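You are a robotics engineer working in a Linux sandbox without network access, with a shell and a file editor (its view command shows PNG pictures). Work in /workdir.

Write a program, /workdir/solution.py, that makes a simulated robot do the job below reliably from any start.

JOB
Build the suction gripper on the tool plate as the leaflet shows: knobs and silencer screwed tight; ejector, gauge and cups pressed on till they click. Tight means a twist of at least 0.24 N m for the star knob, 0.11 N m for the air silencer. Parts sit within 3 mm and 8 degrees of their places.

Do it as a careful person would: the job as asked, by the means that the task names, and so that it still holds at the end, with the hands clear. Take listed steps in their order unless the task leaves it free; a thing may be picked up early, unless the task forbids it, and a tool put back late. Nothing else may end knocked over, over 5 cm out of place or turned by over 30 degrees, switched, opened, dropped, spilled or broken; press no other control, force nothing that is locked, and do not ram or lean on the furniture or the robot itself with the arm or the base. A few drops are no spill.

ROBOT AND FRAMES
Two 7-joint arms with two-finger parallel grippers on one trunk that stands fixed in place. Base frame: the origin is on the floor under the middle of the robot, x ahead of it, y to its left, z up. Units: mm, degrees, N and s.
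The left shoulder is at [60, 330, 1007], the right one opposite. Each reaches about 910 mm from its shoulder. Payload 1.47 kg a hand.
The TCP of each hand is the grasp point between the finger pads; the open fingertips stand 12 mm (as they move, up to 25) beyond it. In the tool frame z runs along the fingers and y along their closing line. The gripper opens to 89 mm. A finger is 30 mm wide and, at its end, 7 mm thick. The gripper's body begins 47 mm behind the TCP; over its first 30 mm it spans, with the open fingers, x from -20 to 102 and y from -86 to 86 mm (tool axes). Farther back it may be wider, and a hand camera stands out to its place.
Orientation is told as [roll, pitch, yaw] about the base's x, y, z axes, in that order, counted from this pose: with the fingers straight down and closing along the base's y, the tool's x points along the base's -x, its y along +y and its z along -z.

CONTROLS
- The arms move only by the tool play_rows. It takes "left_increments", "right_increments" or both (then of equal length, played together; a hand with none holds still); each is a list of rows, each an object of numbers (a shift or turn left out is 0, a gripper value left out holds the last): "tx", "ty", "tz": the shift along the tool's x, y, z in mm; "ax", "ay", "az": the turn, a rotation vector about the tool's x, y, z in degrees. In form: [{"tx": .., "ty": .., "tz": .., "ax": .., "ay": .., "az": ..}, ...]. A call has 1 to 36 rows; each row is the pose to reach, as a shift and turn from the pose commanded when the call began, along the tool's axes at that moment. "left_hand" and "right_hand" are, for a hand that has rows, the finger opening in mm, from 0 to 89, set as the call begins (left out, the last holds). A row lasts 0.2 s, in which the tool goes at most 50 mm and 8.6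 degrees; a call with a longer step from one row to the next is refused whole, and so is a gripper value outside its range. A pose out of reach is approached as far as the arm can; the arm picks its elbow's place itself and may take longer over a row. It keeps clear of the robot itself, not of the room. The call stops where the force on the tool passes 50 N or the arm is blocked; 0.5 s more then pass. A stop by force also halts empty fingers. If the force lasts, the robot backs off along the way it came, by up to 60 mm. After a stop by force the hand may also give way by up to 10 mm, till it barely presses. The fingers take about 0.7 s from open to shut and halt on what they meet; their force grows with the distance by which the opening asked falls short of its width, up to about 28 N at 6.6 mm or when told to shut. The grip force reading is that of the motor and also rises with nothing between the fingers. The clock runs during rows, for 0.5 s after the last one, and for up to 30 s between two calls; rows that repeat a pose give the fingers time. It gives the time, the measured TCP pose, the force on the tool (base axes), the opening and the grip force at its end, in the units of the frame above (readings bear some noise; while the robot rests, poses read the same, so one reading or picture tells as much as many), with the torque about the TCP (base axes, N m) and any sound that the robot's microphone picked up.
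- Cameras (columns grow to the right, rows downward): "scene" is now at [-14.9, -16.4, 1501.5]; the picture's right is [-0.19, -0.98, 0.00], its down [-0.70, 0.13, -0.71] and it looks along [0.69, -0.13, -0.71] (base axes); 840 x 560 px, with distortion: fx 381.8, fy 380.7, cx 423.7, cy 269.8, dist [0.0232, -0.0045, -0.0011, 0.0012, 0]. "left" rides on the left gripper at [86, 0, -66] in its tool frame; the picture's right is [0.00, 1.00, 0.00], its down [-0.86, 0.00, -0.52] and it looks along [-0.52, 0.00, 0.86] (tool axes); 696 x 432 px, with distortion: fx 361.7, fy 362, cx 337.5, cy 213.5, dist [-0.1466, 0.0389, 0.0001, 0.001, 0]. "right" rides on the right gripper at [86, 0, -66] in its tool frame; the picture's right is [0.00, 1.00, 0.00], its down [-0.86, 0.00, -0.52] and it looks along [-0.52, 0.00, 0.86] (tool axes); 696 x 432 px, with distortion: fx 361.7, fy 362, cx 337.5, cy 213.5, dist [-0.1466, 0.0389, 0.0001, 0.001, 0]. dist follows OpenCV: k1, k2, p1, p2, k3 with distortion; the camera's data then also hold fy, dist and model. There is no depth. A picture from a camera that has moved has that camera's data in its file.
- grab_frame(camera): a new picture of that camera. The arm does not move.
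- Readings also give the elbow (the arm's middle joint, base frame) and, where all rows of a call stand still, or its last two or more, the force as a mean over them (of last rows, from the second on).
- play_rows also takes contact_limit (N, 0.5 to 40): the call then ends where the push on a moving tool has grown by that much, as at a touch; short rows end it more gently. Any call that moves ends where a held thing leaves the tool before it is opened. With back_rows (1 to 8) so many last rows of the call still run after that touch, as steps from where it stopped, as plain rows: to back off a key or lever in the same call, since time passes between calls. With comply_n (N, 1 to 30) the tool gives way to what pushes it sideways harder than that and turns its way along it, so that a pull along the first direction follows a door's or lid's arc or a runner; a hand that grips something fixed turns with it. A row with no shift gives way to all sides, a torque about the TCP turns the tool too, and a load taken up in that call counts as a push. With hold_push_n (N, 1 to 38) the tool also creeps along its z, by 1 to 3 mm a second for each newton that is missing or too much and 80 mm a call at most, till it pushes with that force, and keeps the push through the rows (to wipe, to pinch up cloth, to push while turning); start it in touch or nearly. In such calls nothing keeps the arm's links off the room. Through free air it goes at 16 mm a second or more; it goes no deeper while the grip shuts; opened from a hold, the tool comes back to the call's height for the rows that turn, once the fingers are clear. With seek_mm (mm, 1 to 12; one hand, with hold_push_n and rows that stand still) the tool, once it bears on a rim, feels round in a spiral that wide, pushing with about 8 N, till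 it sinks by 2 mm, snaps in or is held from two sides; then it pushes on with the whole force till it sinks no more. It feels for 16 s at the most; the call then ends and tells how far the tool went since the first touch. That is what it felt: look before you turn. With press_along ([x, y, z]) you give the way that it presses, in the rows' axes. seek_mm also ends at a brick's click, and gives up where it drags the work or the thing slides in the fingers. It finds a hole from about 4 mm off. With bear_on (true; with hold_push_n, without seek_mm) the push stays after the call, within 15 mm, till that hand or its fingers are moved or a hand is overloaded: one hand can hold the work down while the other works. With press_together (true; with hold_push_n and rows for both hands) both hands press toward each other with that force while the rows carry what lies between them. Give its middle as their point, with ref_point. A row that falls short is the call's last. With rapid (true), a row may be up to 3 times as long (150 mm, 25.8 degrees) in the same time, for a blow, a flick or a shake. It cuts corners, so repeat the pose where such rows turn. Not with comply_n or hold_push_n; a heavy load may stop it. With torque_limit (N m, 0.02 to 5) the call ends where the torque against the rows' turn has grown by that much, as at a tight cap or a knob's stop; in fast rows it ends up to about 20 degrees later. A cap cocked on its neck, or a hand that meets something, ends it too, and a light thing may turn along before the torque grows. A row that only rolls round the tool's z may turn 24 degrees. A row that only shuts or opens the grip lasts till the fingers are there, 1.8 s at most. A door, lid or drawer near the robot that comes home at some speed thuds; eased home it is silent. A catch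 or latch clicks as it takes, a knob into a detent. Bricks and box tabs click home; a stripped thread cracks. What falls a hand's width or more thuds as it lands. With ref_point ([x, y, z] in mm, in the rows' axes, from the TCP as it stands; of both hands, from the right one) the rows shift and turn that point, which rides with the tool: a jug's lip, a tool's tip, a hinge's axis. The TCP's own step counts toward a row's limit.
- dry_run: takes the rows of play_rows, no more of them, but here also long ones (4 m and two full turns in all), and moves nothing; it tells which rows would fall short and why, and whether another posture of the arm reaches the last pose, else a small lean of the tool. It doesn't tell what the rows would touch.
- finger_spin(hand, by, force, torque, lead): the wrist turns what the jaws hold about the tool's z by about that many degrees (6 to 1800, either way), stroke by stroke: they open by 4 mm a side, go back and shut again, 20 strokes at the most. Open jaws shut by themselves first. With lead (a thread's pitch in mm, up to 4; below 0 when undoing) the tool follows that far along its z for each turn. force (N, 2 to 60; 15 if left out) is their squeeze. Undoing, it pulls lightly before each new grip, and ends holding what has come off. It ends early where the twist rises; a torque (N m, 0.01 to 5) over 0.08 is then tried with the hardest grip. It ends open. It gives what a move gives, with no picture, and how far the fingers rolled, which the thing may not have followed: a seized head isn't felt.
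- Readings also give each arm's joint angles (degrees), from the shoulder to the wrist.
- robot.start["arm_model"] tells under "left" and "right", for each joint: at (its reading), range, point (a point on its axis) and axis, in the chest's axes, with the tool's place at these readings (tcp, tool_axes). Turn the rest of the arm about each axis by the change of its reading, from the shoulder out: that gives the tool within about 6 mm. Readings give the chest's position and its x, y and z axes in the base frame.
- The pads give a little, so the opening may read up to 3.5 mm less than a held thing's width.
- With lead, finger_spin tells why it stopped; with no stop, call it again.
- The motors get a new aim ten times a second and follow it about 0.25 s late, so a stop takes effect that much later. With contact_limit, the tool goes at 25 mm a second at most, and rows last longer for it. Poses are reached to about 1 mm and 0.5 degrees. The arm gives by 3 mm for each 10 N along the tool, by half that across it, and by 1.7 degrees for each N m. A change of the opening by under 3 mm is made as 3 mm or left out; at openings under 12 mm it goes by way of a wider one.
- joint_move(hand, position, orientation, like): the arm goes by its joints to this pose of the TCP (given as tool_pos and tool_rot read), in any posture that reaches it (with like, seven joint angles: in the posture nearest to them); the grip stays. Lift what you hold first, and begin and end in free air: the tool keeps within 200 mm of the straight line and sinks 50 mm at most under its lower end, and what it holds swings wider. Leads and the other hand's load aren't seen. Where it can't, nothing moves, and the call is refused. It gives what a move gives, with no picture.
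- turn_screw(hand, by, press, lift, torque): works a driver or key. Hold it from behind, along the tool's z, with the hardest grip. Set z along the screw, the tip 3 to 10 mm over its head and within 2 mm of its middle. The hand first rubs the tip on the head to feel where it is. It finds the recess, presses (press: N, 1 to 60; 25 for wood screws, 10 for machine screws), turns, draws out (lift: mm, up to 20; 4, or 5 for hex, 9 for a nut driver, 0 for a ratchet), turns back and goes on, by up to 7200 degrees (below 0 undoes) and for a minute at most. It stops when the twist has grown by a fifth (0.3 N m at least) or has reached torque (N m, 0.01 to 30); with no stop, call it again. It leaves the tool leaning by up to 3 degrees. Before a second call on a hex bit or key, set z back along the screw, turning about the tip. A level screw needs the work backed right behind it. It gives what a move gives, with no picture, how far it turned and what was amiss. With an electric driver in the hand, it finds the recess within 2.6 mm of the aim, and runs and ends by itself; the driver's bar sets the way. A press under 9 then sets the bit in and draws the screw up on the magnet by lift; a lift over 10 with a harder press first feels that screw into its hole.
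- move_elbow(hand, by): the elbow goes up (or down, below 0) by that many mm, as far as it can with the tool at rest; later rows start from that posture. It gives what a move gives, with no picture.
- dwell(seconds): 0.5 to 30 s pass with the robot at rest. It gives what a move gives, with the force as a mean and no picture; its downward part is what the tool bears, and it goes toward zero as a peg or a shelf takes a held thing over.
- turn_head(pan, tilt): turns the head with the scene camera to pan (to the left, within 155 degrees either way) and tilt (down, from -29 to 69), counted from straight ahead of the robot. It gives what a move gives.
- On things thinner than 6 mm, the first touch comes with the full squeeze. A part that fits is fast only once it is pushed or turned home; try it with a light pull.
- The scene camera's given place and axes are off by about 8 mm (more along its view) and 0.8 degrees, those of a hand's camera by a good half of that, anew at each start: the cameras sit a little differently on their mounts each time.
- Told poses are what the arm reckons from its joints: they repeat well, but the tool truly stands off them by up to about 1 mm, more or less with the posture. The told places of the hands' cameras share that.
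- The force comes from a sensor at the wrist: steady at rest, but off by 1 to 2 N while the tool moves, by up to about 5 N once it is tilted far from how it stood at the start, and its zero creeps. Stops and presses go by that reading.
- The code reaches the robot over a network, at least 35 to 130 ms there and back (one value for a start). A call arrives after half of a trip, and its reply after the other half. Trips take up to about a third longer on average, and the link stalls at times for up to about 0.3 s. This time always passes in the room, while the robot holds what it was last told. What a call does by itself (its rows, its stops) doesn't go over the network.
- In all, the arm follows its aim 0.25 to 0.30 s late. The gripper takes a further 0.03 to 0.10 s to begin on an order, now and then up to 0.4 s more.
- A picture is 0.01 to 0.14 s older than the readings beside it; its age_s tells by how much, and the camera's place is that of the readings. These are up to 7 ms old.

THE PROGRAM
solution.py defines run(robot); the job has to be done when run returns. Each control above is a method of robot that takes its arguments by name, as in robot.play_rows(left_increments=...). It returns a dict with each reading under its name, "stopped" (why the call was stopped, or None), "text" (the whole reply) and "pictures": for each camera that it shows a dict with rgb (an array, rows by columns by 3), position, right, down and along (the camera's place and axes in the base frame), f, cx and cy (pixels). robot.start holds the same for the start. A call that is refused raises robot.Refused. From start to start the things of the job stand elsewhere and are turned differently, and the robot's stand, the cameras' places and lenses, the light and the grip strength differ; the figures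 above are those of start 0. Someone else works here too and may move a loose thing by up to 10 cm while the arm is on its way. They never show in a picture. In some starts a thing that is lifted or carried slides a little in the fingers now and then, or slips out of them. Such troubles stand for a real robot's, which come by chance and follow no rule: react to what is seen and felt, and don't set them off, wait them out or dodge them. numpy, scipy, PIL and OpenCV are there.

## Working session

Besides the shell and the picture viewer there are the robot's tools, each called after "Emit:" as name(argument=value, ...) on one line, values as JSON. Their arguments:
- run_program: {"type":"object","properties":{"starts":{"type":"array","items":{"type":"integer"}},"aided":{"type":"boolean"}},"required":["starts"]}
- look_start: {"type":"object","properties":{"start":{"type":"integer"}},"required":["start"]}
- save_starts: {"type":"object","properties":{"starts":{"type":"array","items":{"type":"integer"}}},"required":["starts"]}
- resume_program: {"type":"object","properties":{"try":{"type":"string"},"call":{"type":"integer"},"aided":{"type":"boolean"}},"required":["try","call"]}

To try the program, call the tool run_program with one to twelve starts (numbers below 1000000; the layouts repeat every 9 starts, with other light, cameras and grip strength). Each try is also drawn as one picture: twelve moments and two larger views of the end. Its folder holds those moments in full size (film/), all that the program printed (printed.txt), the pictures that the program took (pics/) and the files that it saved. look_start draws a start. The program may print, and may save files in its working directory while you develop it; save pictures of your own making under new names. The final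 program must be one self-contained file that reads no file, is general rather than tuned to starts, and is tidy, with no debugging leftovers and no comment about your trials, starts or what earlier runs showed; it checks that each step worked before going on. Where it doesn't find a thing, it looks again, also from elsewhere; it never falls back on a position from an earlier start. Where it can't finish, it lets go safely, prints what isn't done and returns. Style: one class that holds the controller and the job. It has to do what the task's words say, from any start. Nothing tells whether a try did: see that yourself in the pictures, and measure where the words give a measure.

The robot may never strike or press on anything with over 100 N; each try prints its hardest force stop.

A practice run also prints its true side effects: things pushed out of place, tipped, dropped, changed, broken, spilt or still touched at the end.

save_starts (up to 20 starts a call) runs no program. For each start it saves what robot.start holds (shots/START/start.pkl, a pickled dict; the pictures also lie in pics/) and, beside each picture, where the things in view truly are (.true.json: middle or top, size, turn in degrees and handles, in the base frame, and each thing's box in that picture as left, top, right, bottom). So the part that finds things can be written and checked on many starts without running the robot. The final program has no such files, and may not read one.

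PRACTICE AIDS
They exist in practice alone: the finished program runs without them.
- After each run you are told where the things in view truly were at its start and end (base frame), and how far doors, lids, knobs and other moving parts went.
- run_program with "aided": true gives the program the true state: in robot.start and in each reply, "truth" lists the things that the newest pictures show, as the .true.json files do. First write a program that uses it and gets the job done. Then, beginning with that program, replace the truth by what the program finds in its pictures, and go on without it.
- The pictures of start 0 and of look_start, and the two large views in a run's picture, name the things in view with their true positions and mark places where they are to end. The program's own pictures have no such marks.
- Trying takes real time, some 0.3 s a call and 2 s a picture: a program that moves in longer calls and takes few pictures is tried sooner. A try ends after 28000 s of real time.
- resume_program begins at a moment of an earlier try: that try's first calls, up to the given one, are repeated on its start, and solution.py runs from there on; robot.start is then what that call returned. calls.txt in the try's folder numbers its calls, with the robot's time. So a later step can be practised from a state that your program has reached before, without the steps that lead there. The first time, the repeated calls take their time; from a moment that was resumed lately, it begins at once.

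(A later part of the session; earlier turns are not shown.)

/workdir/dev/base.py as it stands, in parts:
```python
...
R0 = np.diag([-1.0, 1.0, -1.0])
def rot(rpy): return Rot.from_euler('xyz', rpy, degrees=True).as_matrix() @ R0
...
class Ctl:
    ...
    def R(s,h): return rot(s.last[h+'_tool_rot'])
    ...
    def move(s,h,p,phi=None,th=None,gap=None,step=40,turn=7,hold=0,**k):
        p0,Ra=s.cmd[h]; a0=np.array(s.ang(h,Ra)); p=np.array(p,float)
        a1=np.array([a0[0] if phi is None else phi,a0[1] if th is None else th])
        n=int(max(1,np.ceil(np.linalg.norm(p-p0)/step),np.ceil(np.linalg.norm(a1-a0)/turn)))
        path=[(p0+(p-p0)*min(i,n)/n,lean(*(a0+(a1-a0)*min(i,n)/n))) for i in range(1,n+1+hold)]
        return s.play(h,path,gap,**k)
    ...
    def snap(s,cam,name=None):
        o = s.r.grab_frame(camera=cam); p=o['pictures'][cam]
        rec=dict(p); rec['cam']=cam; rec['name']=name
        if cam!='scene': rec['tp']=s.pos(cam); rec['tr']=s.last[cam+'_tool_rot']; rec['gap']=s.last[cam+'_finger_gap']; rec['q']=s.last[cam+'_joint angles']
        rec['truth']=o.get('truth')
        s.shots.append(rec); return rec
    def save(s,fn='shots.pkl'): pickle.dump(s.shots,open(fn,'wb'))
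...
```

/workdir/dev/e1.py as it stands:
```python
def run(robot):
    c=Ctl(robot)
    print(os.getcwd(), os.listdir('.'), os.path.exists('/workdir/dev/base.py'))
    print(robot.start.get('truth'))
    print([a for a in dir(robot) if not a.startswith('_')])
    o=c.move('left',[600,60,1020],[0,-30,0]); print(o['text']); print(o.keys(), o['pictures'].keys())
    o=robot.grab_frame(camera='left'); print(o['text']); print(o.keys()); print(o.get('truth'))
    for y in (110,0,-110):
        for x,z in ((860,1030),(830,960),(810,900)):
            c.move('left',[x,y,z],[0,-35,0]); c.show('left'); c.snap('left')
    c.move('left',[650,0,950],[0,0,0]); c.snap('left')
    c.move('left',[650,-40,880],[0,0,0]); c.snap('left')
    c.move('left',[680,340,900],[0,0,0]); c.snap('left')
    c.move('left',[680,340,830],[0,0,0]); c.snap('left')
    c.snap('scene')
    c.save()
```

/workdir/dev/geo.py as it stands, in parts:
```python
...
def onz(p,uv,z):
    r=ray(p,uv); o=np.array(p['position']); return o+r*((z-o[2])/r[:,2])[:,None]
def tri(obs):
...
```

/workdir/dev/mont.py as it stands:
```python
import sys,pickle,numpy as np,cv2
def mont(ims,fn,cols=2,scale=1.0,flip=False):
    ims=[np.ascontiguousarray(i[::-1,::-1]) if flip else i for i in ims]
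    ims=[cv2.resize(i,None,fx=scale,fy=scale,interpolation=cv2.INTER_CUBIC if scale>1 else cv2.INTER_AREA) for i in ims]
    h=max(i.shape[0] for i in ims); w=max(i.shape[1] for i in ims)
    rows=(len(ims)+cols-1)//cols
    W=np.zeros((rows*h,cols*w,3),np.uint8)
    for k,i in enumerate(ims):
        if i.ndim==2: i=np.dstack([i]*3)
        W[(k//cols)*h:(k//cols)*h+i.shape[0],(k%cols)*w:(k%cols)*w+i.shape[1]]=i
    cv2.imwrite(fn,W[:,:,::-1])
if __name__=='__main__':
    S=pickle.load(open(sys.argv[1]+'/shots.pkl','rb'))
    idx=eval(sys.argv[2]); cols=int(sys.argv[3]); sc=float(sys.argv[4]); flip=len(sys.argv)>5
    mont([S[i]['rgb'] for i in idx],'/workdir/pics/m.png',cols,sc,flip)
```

```bash
cd /workdir; python3 - <<'EOF'
import sys; sys.path.insert(0,'dev')
from mont import *
S=pickle.load(open('runs/005_start5/shots.pkl','rb'))
print([(i,s['cam'][0],s['name']) for i,s in enumerate(S)])
mont([S[i]['rgb'] for i in (19,21,23,25,31,32,33,34)],'pics/m.png',3,0.9)
EOF
```

```text
[(0, 'l', 'survey'), (1, 'l', 'survey'), (2, 'l', 'parts'), (3, 'l', 'parts'), (4, 'l', 'parts'), (5, 'l', 'parts'), (6, 'l', 'parts'), (7, 'l', 'parts'), (8, 'l', 'plate'), (9, 'l', 'plate'), (10, 'l', 'plate'), (11, 'l', 'plate'), (12, 'l', 'plate'), (13, 'l', 'plate'), (14, 'l', 'plate'), (15, 'l', 'gap'), (16, 'l', 'gap'), (17, 'l', 'gap'), (18, 'l', 'gap'), (19, 'r', 'survey'), (20, 'r', 'survey'), (21, 'r', 'parts'), (22, 'r', 'parts'), (23, 'r', 'parts'), (24, 'r', 'plate'), (25, 'r', 'plate'), (26, 'r', 'plate'), (27, 'r', 'plate'), (28, 'r', 'plate'), (29, 'r', 'plate'), (30, 'r', 'plate'), (31, 'r', 'gap'), (32, 'r', 'gap'), (33, 'r', 'gap'), (34, 'r', 'gap')]
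```

View /workdir/pics/m.png

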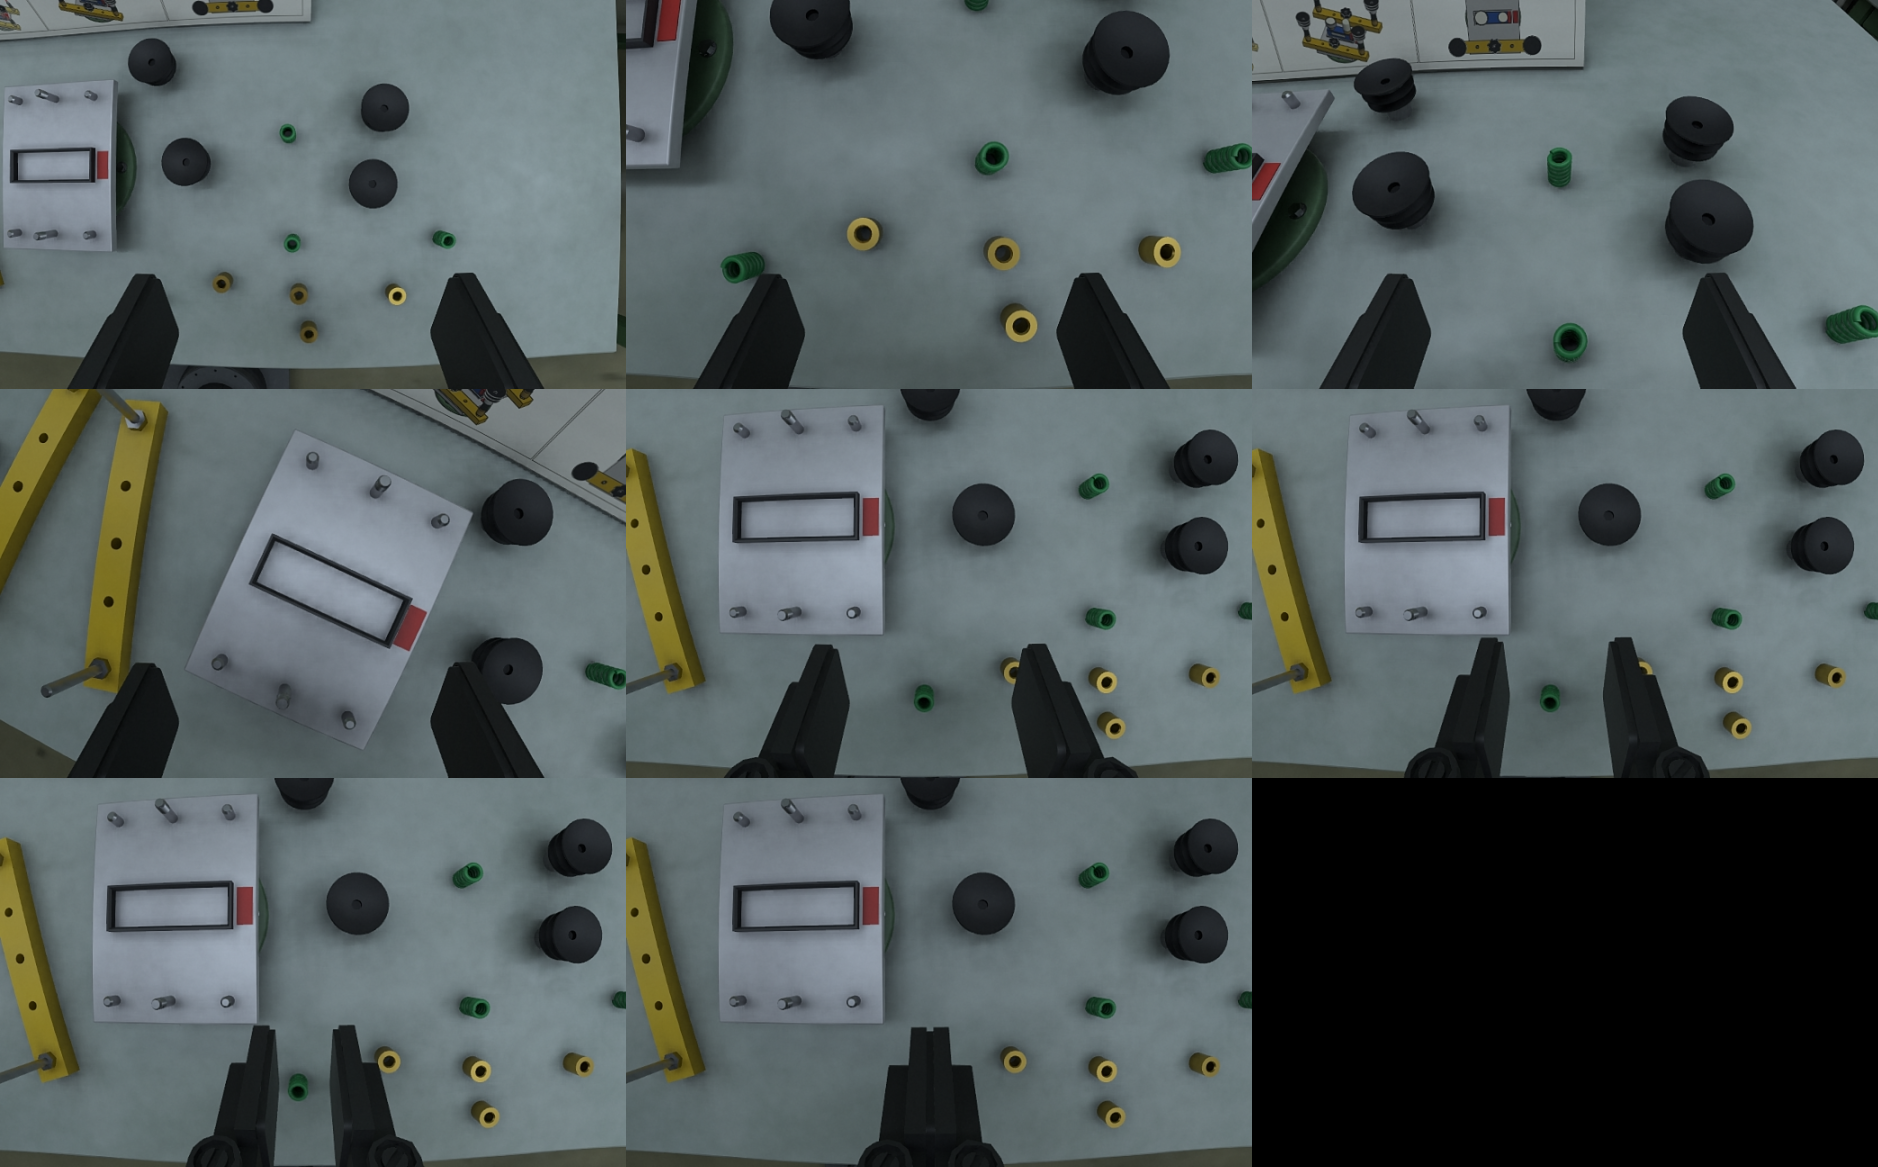

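```bash
cd /workdir; cat > dev/ba.py <<'EOF'
import sys; sys.path.insert(0,'/workdir/dev')
from base import *
from mont import mont
from scipy.ndimage import map_coordinates, gaussian_filter
from scipy.optimize import least_squares
class V:
    def __init__(s,p):
        s.p=p; s.rgb=p['rgb']; s.o0=np.array(p['position'],float); 
        s.R0=Rot.from_matrix(np.array([p['right'],p['down'],p['along']],float).T).as_matrix(); s.set(np.zeros(6))
        s.img=p['rgb'].astype(np.float32); s.img/=np.median(s.img.reshape(-1,3),0)
    def set(s,c,d=np.zeros(6)):
        s.R=Rot.from_rotvec(d[3:],degrees=True).as_matrix()@s.R0@Rot.from_rotvec(c[3:],degrees=True).as_matrix(); s.o=s.o0+s.R0@c[:3]+d[:3]
    def proj(s,X):
        c=(np.array(X,float).reshape(-1,3)-s.o)@s.R; x,y=c[:,0]/c[:,2],c[:,1]/c[:,2]; r=x*x+y*y; p=s.p; k1,k2,p1,p2,k3=p['dist']
        g=1+r*(k1+r*(k2+r*k3))
        return np.c_[p['f']*(x*g+2*p1*x*y+p2*(r+2*x*x))+p['cx'],p['fy']*(y*g+p1*(r+2*y*y)+2*p2*x*y)+p['cy']]
    def ray(s,uv):
        p=s.p; K=np.array([[p['f'],0,p['cx']],[0,p['fy'],p['cy']],[0,0,1.]])
        x=cv2.undistortPointsIter(np.array(uv,float).reshape(-1,1,2),K,np.array(p['dist'],float),None,None,(3,50,1e-9)).reshape(-1,2)
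        return np.c_[x,np.ones(len(x))]@s.R.T
    def onz(s,uv,z):
        r=s.ray(uv); return s.o+r*((z-s.o[2])/r[:,2])[:,None]
def edges(score,uv,n,rad,thr):
    t=np.arange(-rad-1,rad+1.01,0.5); tan=np.c_[-n[:,1],n[:,0]]; pr=0
    for a in (-1,0,1):
        q=uv[:,None]+t[None,:,None]*n[:,None]+a*tan[:,None]
        pr=pr+map_coordinates(score,[q[...,1],q[...,0]],order=1,mode='nearest')/3
    g=pr[:,:-2]-pr[:,2:]; g=gaussian_filter(g,(0,1)); t=t[1:-1]
    k=np.argmax(g[:,1:-1],1)+1; i=np.arange(len(g)); a,b,c=g[i,k-1],g[i,k],g[i,k+1]
    off=t[k]+0.25*(a-c)/np.minimum(a-2*b+c,-1e-9)
    H,W=score.shape
    ok=(b>thr)&(b>=a)&(b>=c)&(uv[:,0]>3)&(uv[:,0]<W-4)&(uv[:,1]>3)&(uv[:,1]<H-4)
    return off,ok
def tri(obs):
    A=np.zeros((3,3));b=np.zeros(3)
    for v,uv in obs:
        r=v.ray(uv)[0];r/=np.linalg.norm(r);M=np.eye(3)-np.outer(r,r);A+=M;b+=M@v.o
    return np.linalg.solve(A,b)
EOF
cat > dev/ba1.py <<'EOF'
from ba import *
# dims: LX,LY half plate; fx,fy frame outer half; ix,iy inner half; fh; red y0,y1, half x; plate thickness
D0=np.array([85,65,17,49,14,46,6,-51,-63,13.,0.])
def side_pts(v,pose,D):
    # returns list of (function of D -> points), using visibility from current camera
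    c=Rot.from_euler('z',-pose[3],degrees=True).apply(v.o-pose[:3]); out=[]
    for ax in (0,1):
        for sg in (1,-1):
            out.append(('plate',ax,sg,0 if c[ax]*sg<D[ax] else None,1))
            out.append(('outer',ax,sg,1 if c[ax]*sg<D[2+ax] else 0,1))
            out.append(('inner',ax,sg,1 if c[ax]*sg>D[4+ax] else 0,-1))
            out.append(('red',ax,sg,0,1))
    return [o for o in out if o[3] is not None and not (o[0]=='red' and ax==1 and 0)]
def pts(e,D):
    kind,ax,sg,top,pol=e; n={'plate':30,'outer':(30,10)[ax],'inner':(30,8)[ax],'red':(3,8)[ax]}[kind]
    half={'plate':D[0:2],'outer':D[2:4],'inner':D[4:6],'red':np.array([D[9],(D[7]-D[8])/2])}[kind]
    P=np.zeros((n,3)); P[:,ax]=sg*half[ax]; P[:,1-ax]=np.linspace(-1,1,n)*(half[1-ax]-3); P[:,2]=top*D[6]
    if kind=='red': P[:,1]+=(D[7]+D[8])/2
    N=np.zeros((n,3)); N[:,ax]=sg*pol; T=np.zeros((n,3)); T[:,1-ax]=1
    return P,N,T
def W(pose,P): return Rot.from_euler('z',pose[3],degrees=True).apply(P)+pose[:3]
def measure(v,pose,D,rad):
    im=v.img; sc={'plate':(im[...,0]+im[...,2]-2*im[...,1])*1.0+0.5*im.mean(2),'outer':-im.mean(2),'inner':-im.mean(2),'red':im[...,0]-im[...,1]}
    M=[]
    for e in side_pts(v,pose,D):
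        if e[0]=='red' and e[1]==1 and e[2]==1: continue
        P,N,T=pts(e,D); uv=v.proj(W(pose,P)); t=v.proj(W(pose,P+T))-uv; n=np.c_[-t[:,1],t[:,0]]; n/=np.linalg.norm(n,axis=1)[:,None]
        n*=np.sign(((v.proj(W(pose,P+N))-uv)*n).sum(1))[:,None]
        off,ok=edges(sc[e[0]],uv,n,rad,0.02 if e[0]=='plate' else 0.08)
        if e[0]=='plate': ok&=map_coordinates(im.mean(2),(uv-5*n)[:,::-1].T,order=1)>0.6; ok&=map_coordinates(im.min(2),(uv+5*n)[:,::-1].T,order=1)>0.5
        M.append((e,ok,uv+off[:,None]*n,n))
    return M
def res(v,pose,D,M):
    P=np.vstack([pts(e,D)[0][ok] for e,ok,q,n in M]); q=np.vstack([q[ok] for e,ok,q,n in M]); n=np.vstack([n[ok] for e,ok,q,n in M])
    return ((v.proj(W(pose,P))-q)*n).sum(1)
if __name__=='__main__':
  OUT={}
  for st in (0,5,7,8):
    S=pickle.load(open(f'/workdir/runs/005_start{st}/shots.pkl','rb'))
    for h in ('left','right'):
        vs=[V(s) for s in S if s['cam']==h and s['name']=='plate']
        E=np.array([np.r_[rot(v.p['tr']).T@(v.o0-v.p['tp']),(Rot.from_matrix(rot(v.p['tr']).T@v.R0)).as_euler('xyz',degrees=True)] for v in vs]); print(st,h,'told cam in tool',E.mean(0),E.std(0))
        v=vs[2]; m=((v.img[...,0]-v.img[...,1]>0.4)&(v.img[...,0]>2*v.img[...,1])).astype(np.uint8); n,l,stt,cc=cv2.connectedComponentsWithStats(m); k=1+np.argmax(stt[1:,4])
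        r=v.onz(cc[k],788)[0]; pose=np.array([r[0],r[1]+57,788,0.]); D=D0.copy(); cam=np.zeros(6); dv=np.zeros((len(vs),6))
        for it,(rad,free) in enumerate(((14,0),(10,0),(6,0),(4,1),(3,1),(2,2),(2,2))):
            for v,d in zip(vs,dv): v.set(cam,d)
            Ms=[measure(v,pose,D,rad) for v in vs]
            def un(x): return x[:4],x[4:10],(x[10:21] if free else D),(x[21:].reshape(-1,6) if free==2 else dv)
            def f(x):
                po,c,DD,d=un(x); r=[]
                for v,M,dd in zip(vs,Ms,d): v.set(c,dd); r.append(res(v,po,DD,M)/0.5)
                return np.concatenate(r+[c[:3]/5,c[3:]/0.5,(DD-D0)/5,(DD[:2]-D0[:2])*10,(d[:,:3]*3).ravel(),(d[:,3:]*15).ravel()])
            x=np.r_[pose,cam,D if free else [],dv.ravel() if free==2 else []]
            o=least_squares(f,x,loss='cauchy' if it>1 else 'soft_l1',f_scale=2,max_nfev=15); pose,cam,D,dv=un(o.x)
            if it==4: print('   rigid: med res',np.median(abs(o.fun))*0.5, 'cam',cam,'pose',pose)
        print('   pose',pose,'cam',cam,'\n   D',D,'med',np.median(abs(o.fun))*.5,'dv rms',np.sqrt((dv**2).mean(0)))
        OUT[st,h]=(pose,cam,D)
  pickle.dump(OUT,open('/workdir/dev/cal.pkl','wb'))
EOF
cd dev; time python3 ba1.py
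```

```text
0 left told cam in tool [ 86.12   0.71 -67.38 -31.09  -0.02  90.1 ] [0.52 0.38 0.31 0.06 0.03 0.02]
   rigid: med res 0.11661626192836444 cam [-0.97 -1.15  1.76 -0.04 -0.03 -0.35] pose [708.71 -19.9  785.58   0.04]
   pose [708.84 -19.89 785.76  -0.02] cam [-0.75 -1.22  1.77 -0.03 -0.1  -0.29] 
   D [ 86.76  64.97  17.37  48.32  14.54  45.5    6.81 -50.95 -63.12  13.95  -0.  ] med 0.08395409409339628 dv rms [0.09 0.07 0.11 0.02 0.01 0.03]
0 right told cam in tool [ 86.78   1.12 -66.52 -31.06   0.03  90.05] [0.34 0.22 0.27 0.03 0.05 0.04]
   rigid: med res 0.11813074524378175 cam [-1.35 -1.52 -6.5  -0.15 -0.36 -0.58] pose [711.36 -20.88 785.48   0.02]
   pose [711.27 -20.83 785.33  -0.01] cam [-1.45 -1.01 -6.38 -0.04 -0.35 -0.55] 
   D [ 86.76  64.96  17.38  48.32  14.5   45.46   7.2  -50.97 -63.2   14.01  -0.  ] med 0.07219120738439438 dv rms [0.06 0.06 0.18 0.01 0.02 0.01]
5 left told cam in tool [ 86.44   1.06 -67.14 -31.15  -0.08  90.01] [0.49 0.16 0.36 0.04 0.03 0.03]
   rigid: med res 0.12329281694573142 cam [ 0.15  2.36 -0.23  0.11 -0.11 -0.17] pose [709.13 -20.03 785.71   0.1 ]
   pose [709.02 -19.72 786.13   0.11] cam [ 0.04  2.43 -0.25  0.08 -0.13 -0.18] 
   D [ 86.76  64.99  17.4   48.35  14.5   45.44   6.93 -50.94 -63.12  13.97  -0.  ] med 0.08009242768710634 dv rms [0.11 0.03 0.05 0.02 0.03 0.02]
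5 right told cam in tool [ 86.91   1.1  -66.3  -31.12  -0.07  90.03] [0.37 0.26 0.25 0.03 0.03 0.02]
   rigid: med res 0.11413742283383349 cam [ 0.09 -3.65  7.98  0.1   0.01  0.22] pose [711.72 -19.78 785.2    0.05]
   pose [711.49 -19.8  785.6    0.04] cam [ 0.62 -3.8   7.62  0.01 -0.15  0.25] 
   D [ 86.76  64.97  17.4   48.38  14.49  45.45   7.07 -50.96 -63.17  13.97  -0.  ] med 0.06901202496978687 dv rms [0.11 0.14 0.12 0.02 0.02 0.02]
7 left told cam in tool [ 87.55  -0.77 -66.21 -31.12   0.01  89.94] [0.37 0.3  0.36 0.03 0.02 0.03]
   rigid: med res 0.14553040324511873 cam [-2.08  0.18  4.24  0.07 -0.23 -0.06] pose [710.52 -19.55 785.1   -0.05]
   pose [710.82 -19.39 785.4   -0.05] cam [-2.14  0.04  4.11  0.08 -0.27 -0.05] 
   D [ 86.68  64.97  17.31  48.22  14.57  45.53   6.95 -50.94 -63.14  13.94   0.  ] med 0.08314867936030504 dv rms [0.09 0.09 0.2  0.03 0.02 0.03]
7 right told cam in tool [ 86.53  -0.88 -66.47 -31.15  -0.    89.95] [0.31 0.12 0.36 0.03 0.05 0.02]
   rigid: med res 0.11917633705385691 cam [0.95 4.55 0.44 0.03 0.55 0.31] pose [709.05 -18.96 784.98  -0.01]
   pose [709.24 -18.69 785.25   0.06] cam [1.   4.67 0.45 0.13 0.5  0.24] 
   D [ 86.72  64.96  17.35  48.33  14.57  45.5    7.01 -50.96 -63.13  13.94   0.  ] med 0.07307093321030171 dv rms [0.1  0.08 0.08 0.02 0.02 0.02]
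8 left told cam in tool [ 86.68  -1.05 -67.22 -31.15   0.05  89.98] [0.29 0.58 0.35 0.04 0.04 0.02]
   rigid: med res 0.17483102937482675 cam [-0.21  5.8  -2.61 -0.08 -0.22  0.36] pose [709.66 -19.05 784.88   0.02]
   pose [709.47 -18.55 785.81   0.08] cam [-0.04  6.18 -2.48 -0.08 -0.34  0.31] 
   D [ 86.72  65.    17.29  48.19  14.61  45.57   6.85 -50.96 -63.02  13.88  -0.  ] med 0.10969386222700865 dv rms [0.12 0.11 0.31 0.04 0.04 0.04]
8 right told cam in tool [ 85.76   0.33 -67.31 -31.19   0.05  89.98] [0.33 0.7  0.18 0.03 0.04 0.04]
   rigid: med res 0.19534564082155192 cam [-0.55 -0.97 10.11 -0.24  0.4   0.43] pose [708.68 -21.05 784.88  -0.03]
   pose [708.89 -20.74 785.85   0.04] cam [-0.29 -0.58  9.7  -0.04  0.28  0.38] 
   D [ 86.71  64.95  17.39  48.36  14.51  45.44   7.02 -50.97 -63.17  14.02   0.  ] med 0.07402046058666104 dv rms [0.14 0.13 0.14 0.02 0.03 0.01]
real	1m8.043s
user	1m28.357s
sys	0m0.181s
```

```bash
cd /workdir/dev; cat > ba2.py <<'EOF'
from ba1 import *
OUT=pickle.load(open('cal.pkl','rb'))
Rn=np.array([[0,1,0],[-.8563,0,-.5165],[-.5165,0,.8563]]).T
for st,h in OUT:
    S=pickle.load(open(f'/workdir/runs/005_start{st}/shots.pkl','rb'))
    pose,cam,D=OUT[st,h]; vs=[V(s) for s in S if s['cam']==h and s['name']=='plate']
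    for v in vs: v.set(cam)
    Ms=[measure(v,pose,D,3) for v in vs]
    if st==0:
        for s in S:
            if s['cam']==h: print(s['name'],s['tp'],np.array(s['position'])-s['tp']-rot(s['tr'])@[86,0,-66])
    for mode in ('cam','toolpos','tool'):
        for v in vs:
            Rt=rot(v.p['tr'])
            if mode=='toolpos': v.o0=v.p['tp']+v.R0@Rn.T@[86,0,-66]
            if mode=='tool': v.o0=v.p['tp']+Rt@[86,0,-66]; v.R0=Rot.from_matrix(Rt@Rn).as_matrix()
        def f(x):
            r=[]
            for v,M in zip(vs,Ms): v.set(x[4:]); r.append(res(v,x[:4],D,M))
            return np.concatenate(r)
        o=least_squares(f,np.r_[pose,cam],loss='cauchy',f_scale=1); print(st,h,mode,'med %.3f p90 %.3f'%(np.median(abs(o.fun)),np.percentile(abs(o.fun),90)),o.x)
EOF
python3 ba2.py | grep -v gap
```

```text
survey [ 640.1  280.1 1000.1] [-1.15 -0.34  1.26]
survey [760.2 279.8 999.8] [-1.35 -0.27  1.32]
parts [640.  339.7 850.5] [-1.15 -0.28  1.22]
parts [760.1 339.8 850.1] [-1.49 -0.16  1.31]
parts [530.  330.2 850.2] [-1.19 -0.06  1.21]
parts [660.4 190.1 889.9] [-1.49 -0.36  1.21]
parts [680.5 380.  870. ] [-1.34 -0.4   1.32]
parts [759.7 380.3 859.7] [-1.31 -0.51  1.4 ]
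plate [659.7 100.5 960.1] [-1.29 -0.71  1.13]
plate [669.6 -20.3 900. ] [-1.02 -0.04  1.16]
plate [640.1 -20.3 880.1] [-1.17 -0.24  1.37]
plate [739.6 -20.  879.7] [-0.95  0.1   1.45]
plate [700.    0.3 899.6] [-1.3  -0.47  1.34]
plate [619.9 -19.8 900.2] [-1.09 -0.44  1.01]
plate [699.8 -19.8 900.4] [-1.11 -0.2   1.05]
0 left cam med 0.128 p90 0.305 [708.69 -19.91 785.74   0.05  -1.02  -1.15   1.74  -0.04  -0.02  -0.35]
0 left toolpos med 0.149 p90 0.361 [709.9  -19.96 784.6   -0.06  -1.43  -1.34   1.69  -0.02   0.1   -0.26]
0 left tool med 0.141 p90 0.367 [709.66 -20.2  784.53  -0.03  -1.    -1.21   1.75  -0.02   0.03  -0.22]
survey [ 640.6 -279.9  999.4] [ 0.65 -1.13  0.86]
survey [ 760.5 -280.4  999.7] [ 0.81 -0.88  0.71]
parts [ 560.7 -230.9  850.4] [ 0.83 -1.18  0.87]
parts [ 690.5 -230.6  849.9] [ 0.73 -0.88  0.87]
parts [ 620.6 -260.2  830.1] [ 0.59 -1.12  0.82]
plate [660.2 -99.8 960.5] [ 0.67 -0.92  0.6 ]
plate [670.4 -19.7 900.1] [ 1.12 -1.03  0.93]
plate [640.3 -20.3 879.8] [ 0.93 -1.2   0.97]
plate [740.4 -19.5 880.1] [ 0.54 -0.94  1.07]
plate [700.1 -40.5 900.1] [ 0.51 -0.79  0.87]
plate [620.2 -19.9 900.2] [ 1.1  -0.78  0.59]
plate [699.7 -19.7 900.1] [ 0.63 -1.08  0.87]
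0 right cam med 0.126 p90 0.328 [711.36 -20.88 785.45   0.02  -1.36  -1.51  -6.5   -0.14  -0.35  -0.58]
0 right toolpos med 0.133 p90 0.339 [710.8  -19.92 785.3    0.03  -1.24  -2.28  -7.27  -0.23  -0.37  -0.6 ]
0 right tool med 0.127 p90 0.332 [710.58 -20.09 785.39   0.05  -0.98  -1.79  -7.4   -0.16  -0.41  -0.56]
5 left cam med 0.147 p90 0.369 [709.09 -20.06 786.08   0.11   0.04   2.34  -0.3    0.11  -0.07  -0.18]
5 left toolpos med 0.136 p90 0.352 [710.21 -19.51 785.28   0.    -0.15   1.61  -0.72   0.    -0.01  -0.08]
5 left tool med 0.134 p90 0.329 [710.27 -19.6  785.33  -0.    -0.09   1.72  -0.72   0.02  -0.07  -0.11]
5 right cam med 0.130 p90 0.428 [711.7  -19.78 785.25   0.04   0.12  -3.71   7.94   0.08  -0.     0.23]
5 right toolpos med 0.126 p90 0.369 [710.54 -19.33 784.93   0.14   0.28  -3.66   7.45   0.05  -0.02   0.13]
5 right tool med 0.141 p90 0.370 [710.54 -19.49 784.88   0.16   0.63  -3.98   7.53  -0.07  -0.13   0.1 ]
7 left cam med 0.156 p90 0.387 [710.52 -19.55 785.24  -0.05  -2.1    0.22   4.23   0.08  -0.22  -0.06]
7 left toolpos med 0.167 p90 0.442 [709.18 -19.95 784.4   -0.06  -1.67   0.05   4.04   0.08  -0.27  -0.05]
7 left tool med 0.164 p90 0.438 [709.2  -19.92 784.21  -0.08  -1.83  -0.24   4.24  -0.02  -0.22  -0.08]
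7 right cam med 0.129 p90 0.343 [709.03 -18.96 785.22  -0.02   0.97   4.57   0.42   0.03   0.54   0.32]
7 right toolpos med 0.140 p90 0.315 [709.63 -19.69 785.01   0.06   1.12   4.39  -0.01   0.06   0.51   0.25]
7 right tool med 0.145 p90 0.344 [709.62 -19.5  784.86  -0.     0.89   4.16   0.2   -0.01   0.54   0.26]
8 left cam med 0.196 p90 0.583 [709.58 -19.1  785.79   0.04  -0.43   5.8   -2.72  -0.08  -0.15   0.34]
8 left toolpos med 0.230 p90 0.527 [710.23 -20.43 785.32   0.15  -0.17   4.86  -3.58  -0.1   -0.25   0.24]
8 left tool med 0.268 p90 0.574 [710.39 -20.32 785.3    0.14  -0.33   4.61  -3.49  -0.17  -0.22   0.27]
8 right cam med 0.209 p90 0.553 [708.64 -21.04 785.43  -0.05  -0.43  -0.96  10.03  -0.24   0.36   0.45]
8 right toolpos med 0.143 p90 0.334 [710.08 -19.84 785.24   0.02  -0.09  -1.02   9.38  -0.1    0.28   0.4 ]
8 right tool med 0.146 p90 0.361 [710.2  -19.77 785.42   0.07  -0.07  -1.28   9.28  -0.18   0.3    0.37]
```

```bash
cd /workdir; cat > dev/e4.py <<'EOF'
def run(robot):
    c=Ctl(robot)
    def v(h,p,phi,th):
        c.move(h,p,phi,th,hold=2); c.snap(h)
    c.move('left',[480,350,900],-180,-40)
    v('left',[500,345,815],-180,-50)
    v('left',[600,350,880],-180,-50)
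    v('left',[670,345,815],-180,-50)
    v('left',[720,370,880],-180,-50)
    v('left',[820,400,870],-180,-45)
    v('left',[860,380,835],-180,-45)
    v('left',[700,300,950],-180,-45)
    v('left',[600,250,860],-180,-50)
    v('left',[560,245,815],-180,-50)
    c.move('left',[500,350,1000])
    c.move('right',[500,-250,950],-180,-40)
    v('right',[540,-255,815],-180,-50)
    v('right',[490,-200,815],-180,-50)
    v('right',[520,-20,860],-180,-50)
    v('right',[620,-20,850],-180,-55)
    c.save()
EOF
cat dev/base.py dev/e4.py > solution.py
```

```text
(no output)
```

Emit:
run_program(starts=[0])

```text
start 0: the program ran to its end; ended at 30 s after 29 calls; force stops 0; side effects: none; picture: runs/006_start0/film.png
truly, at the start (base frame, mm): cup arm middle [673.0, 124.0, 778.0], turned 30.0 degrees; guide bush middle [611.0, -167.0, 748.0], turned 86.0 degrees; coil spring middle [611.0, -103.0, 753.0], turned 106.0 degrees; guide bush middle [550.0, -179.0, 748.0], turned 103.0 degrees; coil spring middle [529.0, -226.0, 753.0], turned 95.0 degrees; cup arm middle [750.0, 245.0, 778.0], turned -3.0 degrees; guide bush middle [530.0, -301.0, 748.0], turned 67.0 degrees; coil spring middle [656.0, -265.0, 753.0], turned 64.0 degrees; guide bush middle [550.0, -356.0, 748.0], turned 119.0 degrees; coil spring middle [749.0, -297.0, 753.0], turned 79.0 degrees; star knob middle [532.0, 306.0, 751.0], turned 61.0 degrees; suction cup middle [739.0, -249.0, 760.0], turned 88.0 degrees; suction cup middle [587.0, -254.0, 760.0], turned 85.0 degrees; star knob middle [544.0, 388.0, 751.0], turned 120.0 degrees; suction cup middle [700.0, -155.0, 760.0], turned 113.0 degrees; suction cup middle [719.0, -365.0, 760.0], turned 117.0 degrees
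truly, at the end (base frame, mm): cup arm middle [673.0, 124.0, 778.0], turned 30.0 degrees; coil spring middle [611.0, -103.0, 753.0], turned 106.0 degrees; guide bush middle [550.0, -179.0, 748.0], turned 103.0 degrees; coil spring middle [529.0, -226.0, 753.0], turned 95.0 degrees; cup arm middle [750.0, 245.0, 778.0], turned -3.0 degrees; guide bush middle [530.0, -301.0, 748.0], turned 67.0 degrees; guide bush middle [550.0, -356.0, 748.0], turned 119.0 degrees; coil spring middle [749.0, -297.0, 753.0], turned 79.0 degrees; star knob middle [532.0, 306.0, 751.0], turned 61.0 degrees; suction cup middle [739.0, -249.0, 760.0], turned 88.0 degrees; suction cup middle [587.0, -254.0, 760.0], turned 85.0 degrees; star knob middle [544.0, 388.0, 751.0], turned 120.0 degrees; suction cup middle [700.0, -155.0, 760.0], turned 113.0 degrees; vacuum ejector middle [710.0, 353.0, 759.0], turned -83.0 degrees; air silencer middle [896.0, 301.0, 760.0], turned 108.0 degrees; vacuum gauge middle [810.0, 390.0, 753.0], turned -68.0 degrees
```

```bash
cd /workdir; python3 dev/mont.py $(ls -d runs/* | tail -1) "[0,2,4,5,8,9,10,12]" 3 0.9 f
```

```text
(no output)
```

View /workdir/pics/m.png

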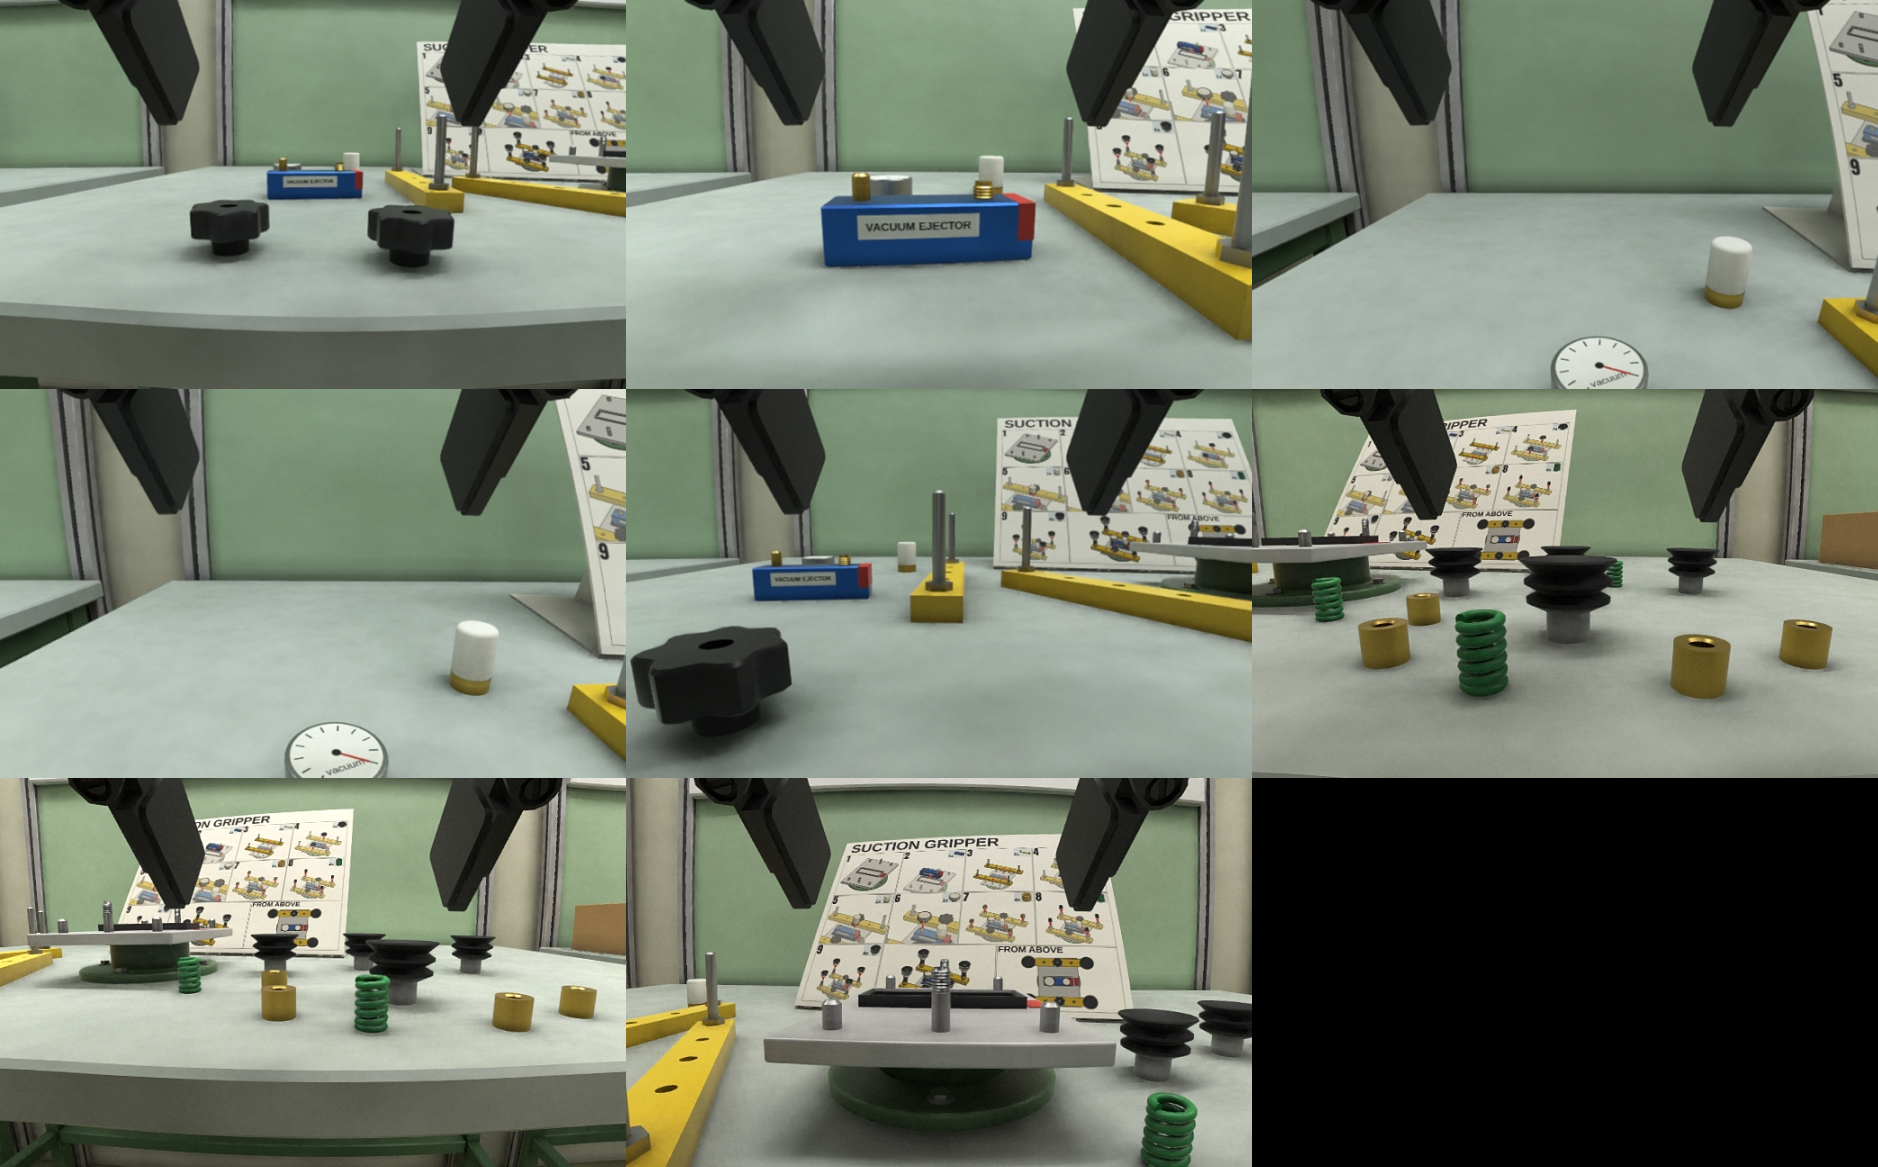

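```bash
cd /workdir/dev; cat >> ba.py <<'EOF'
Rn=Rot.from_euler('xyz',[-31.12,0,90],degrees=True).as_matrix()
CAL={(0,'left'):[-1.0,-1.21,1.75,-0.02,0.03,-0.22],(0,'right'):[-0.98,-1.79,-7.4,-0.16,-0.41,-0.56],(5,'left'):[-0.09,1.72,-0.72,0.02,-0.07,-0.11],(5,'right'):[0.63,-3.98,7.53,-0.07,-0.13,0.1],
(7,'left'):[-1.83,-0.24,4.24,-0.02,-0.22,-0.08],(7,'right'):[0.89,4.16,0.2,-0.01,0.54,0.26],(8,'left'):[-0.33,4.61,-3.49,-0.17,-0.22,0.27],(8,'right'):[-0.07,-1.28,9.28,-0.18,0.3,0.37]}
def TV(p,st):
    v=V(p); Rt=rot(p['tr']); v.o0=p['tp']+Rt@[86,0,-66]; v.R0=Rt@Rn; v.set(np.array(CAL[st,p['cam']])); return v
def ortho(v,c,ex,ey,w,h,s=6,gain=1.0,grid=5):
    a,b=np.meshgrid(np.arange(-w*s,w*s)/s,np.arange(h[1]*s,h[0]*s,-1)/s)
    X=np.array(c,float)+a[...,None]*np.array(ex,float)+b[...,None]*np.array(ey,float)
    uv=v.proj(X).reshape(a.shape+(2,)).astype(np.float32)
    im=cv2.remap(v.rgb,uv[...,0],uv[...,1],cv2.INTER_CUBIC); im=np.clip(255*(im/255.)**(1/gain),0,255).astype(np.uint8)
    for x in range(-w//grid*grid,w,grid):
        for y in range(h[0]//grid*grid,h[1],grid):
            cv2.circle(im,(int((x+w)*s),int((h[1]-y)*s)),1,(255,0,255) if x and y else (255,0,0),-1)
    for y in range(h[0]//10*10,h[1],10): cv2.putText(im,str(y),(0,int((h[1]-y)*s)),0,0.4,(255,0,0))
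    for x in range(-w//10*10,w,10): cv2.putText(im,str(x),(int((x+w)*s),10),0,0.4,(255,0,0))
    return im
def sideview(v,c,w,h,**k):
    d=np.array(c,float)-v.o; ex=np.array([d[1],-d[0],0]); ex/=np.linalg.norm(ex); return ortho(v,c,ex,[0,0,1],w,h,**k)
EOF
python3 - <<'EOF'
from ba import *
S=[TV(p,0) for p in pickle.load(open('/workdir/runs/006_start0/shots.pkl','rb'))]
S2=[TV(p,0) for p in pickle.load(open('/workdir/runs/005_start0/shots.pkl','rb'))]
k=dict(s=8,gain=1.3)
ims=[sideview(S[0],[532,306,740],28,(-6,46),**k),sideview(S[9],[587,-254,740],28,(-6,46),**k),sideview(S[5],[896,301,740],28,(-6,46),**k),sideview(S[3],[810,390,740],28,(-6,46),**k),
sideview(S[12],[640,-20,785],28,(-6,46),**k),sideview(S[12],[640,25,785],28,(-6,46),**k),sideview(S[8],[650,250,740],28,(30,82),**k),sideview(S[8],[650,250,740],28,(-6,46),**k),
ortho(S2[4],[532,306,762],[0,-1,0],[1,0,0],28,(-26,26),**k),ortho(S2[3],[810,390,766],[0,-1,0],[1,0,0],28,(-26,26),**k),ortho(S2[21],[587,-254,780],[0,-1,0],[1,0,0],28,(-26,26),**k),ortho(S2[21],[611,-167,756],[0,-1,0],[1,0,0],28,(-26,26),**k)]
mont(ims,'/workdir/pics/m.png',4)
e=np.array([np.cos(np.radians(-83)),np.sin(np.radians(-83)),0]); n=np.cross([0,0,1],e)
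k=dict(s=7,gain=1.2)
b=np.array([np.cos(np.radians(-3)),np.sin(np.radians(-3)),0])
ims=[np.hstack([ortho(S[2],[710,353,740],e,[0,0,1],55,(-5,45),**k),ortho(S2[2],[710,353,766],e,n,55,(-25,25),**k)]),ortho(S2[5],[750,245,755],b,np.cross([0,0,1],b),120,(-22,22),**k),ortho(S2[10],[640,-20,785],[0,-1,0],[1,0,0],120,(-22,22),**k)]
cv2.imwrite('/workdir/pics/m1.png',np.vstack([np.pad(i,((0,0),(0,1680-i.shape[1]),(0,0))) for i in ims])[...,::-1])
EOF
```

```text
(no output)
```

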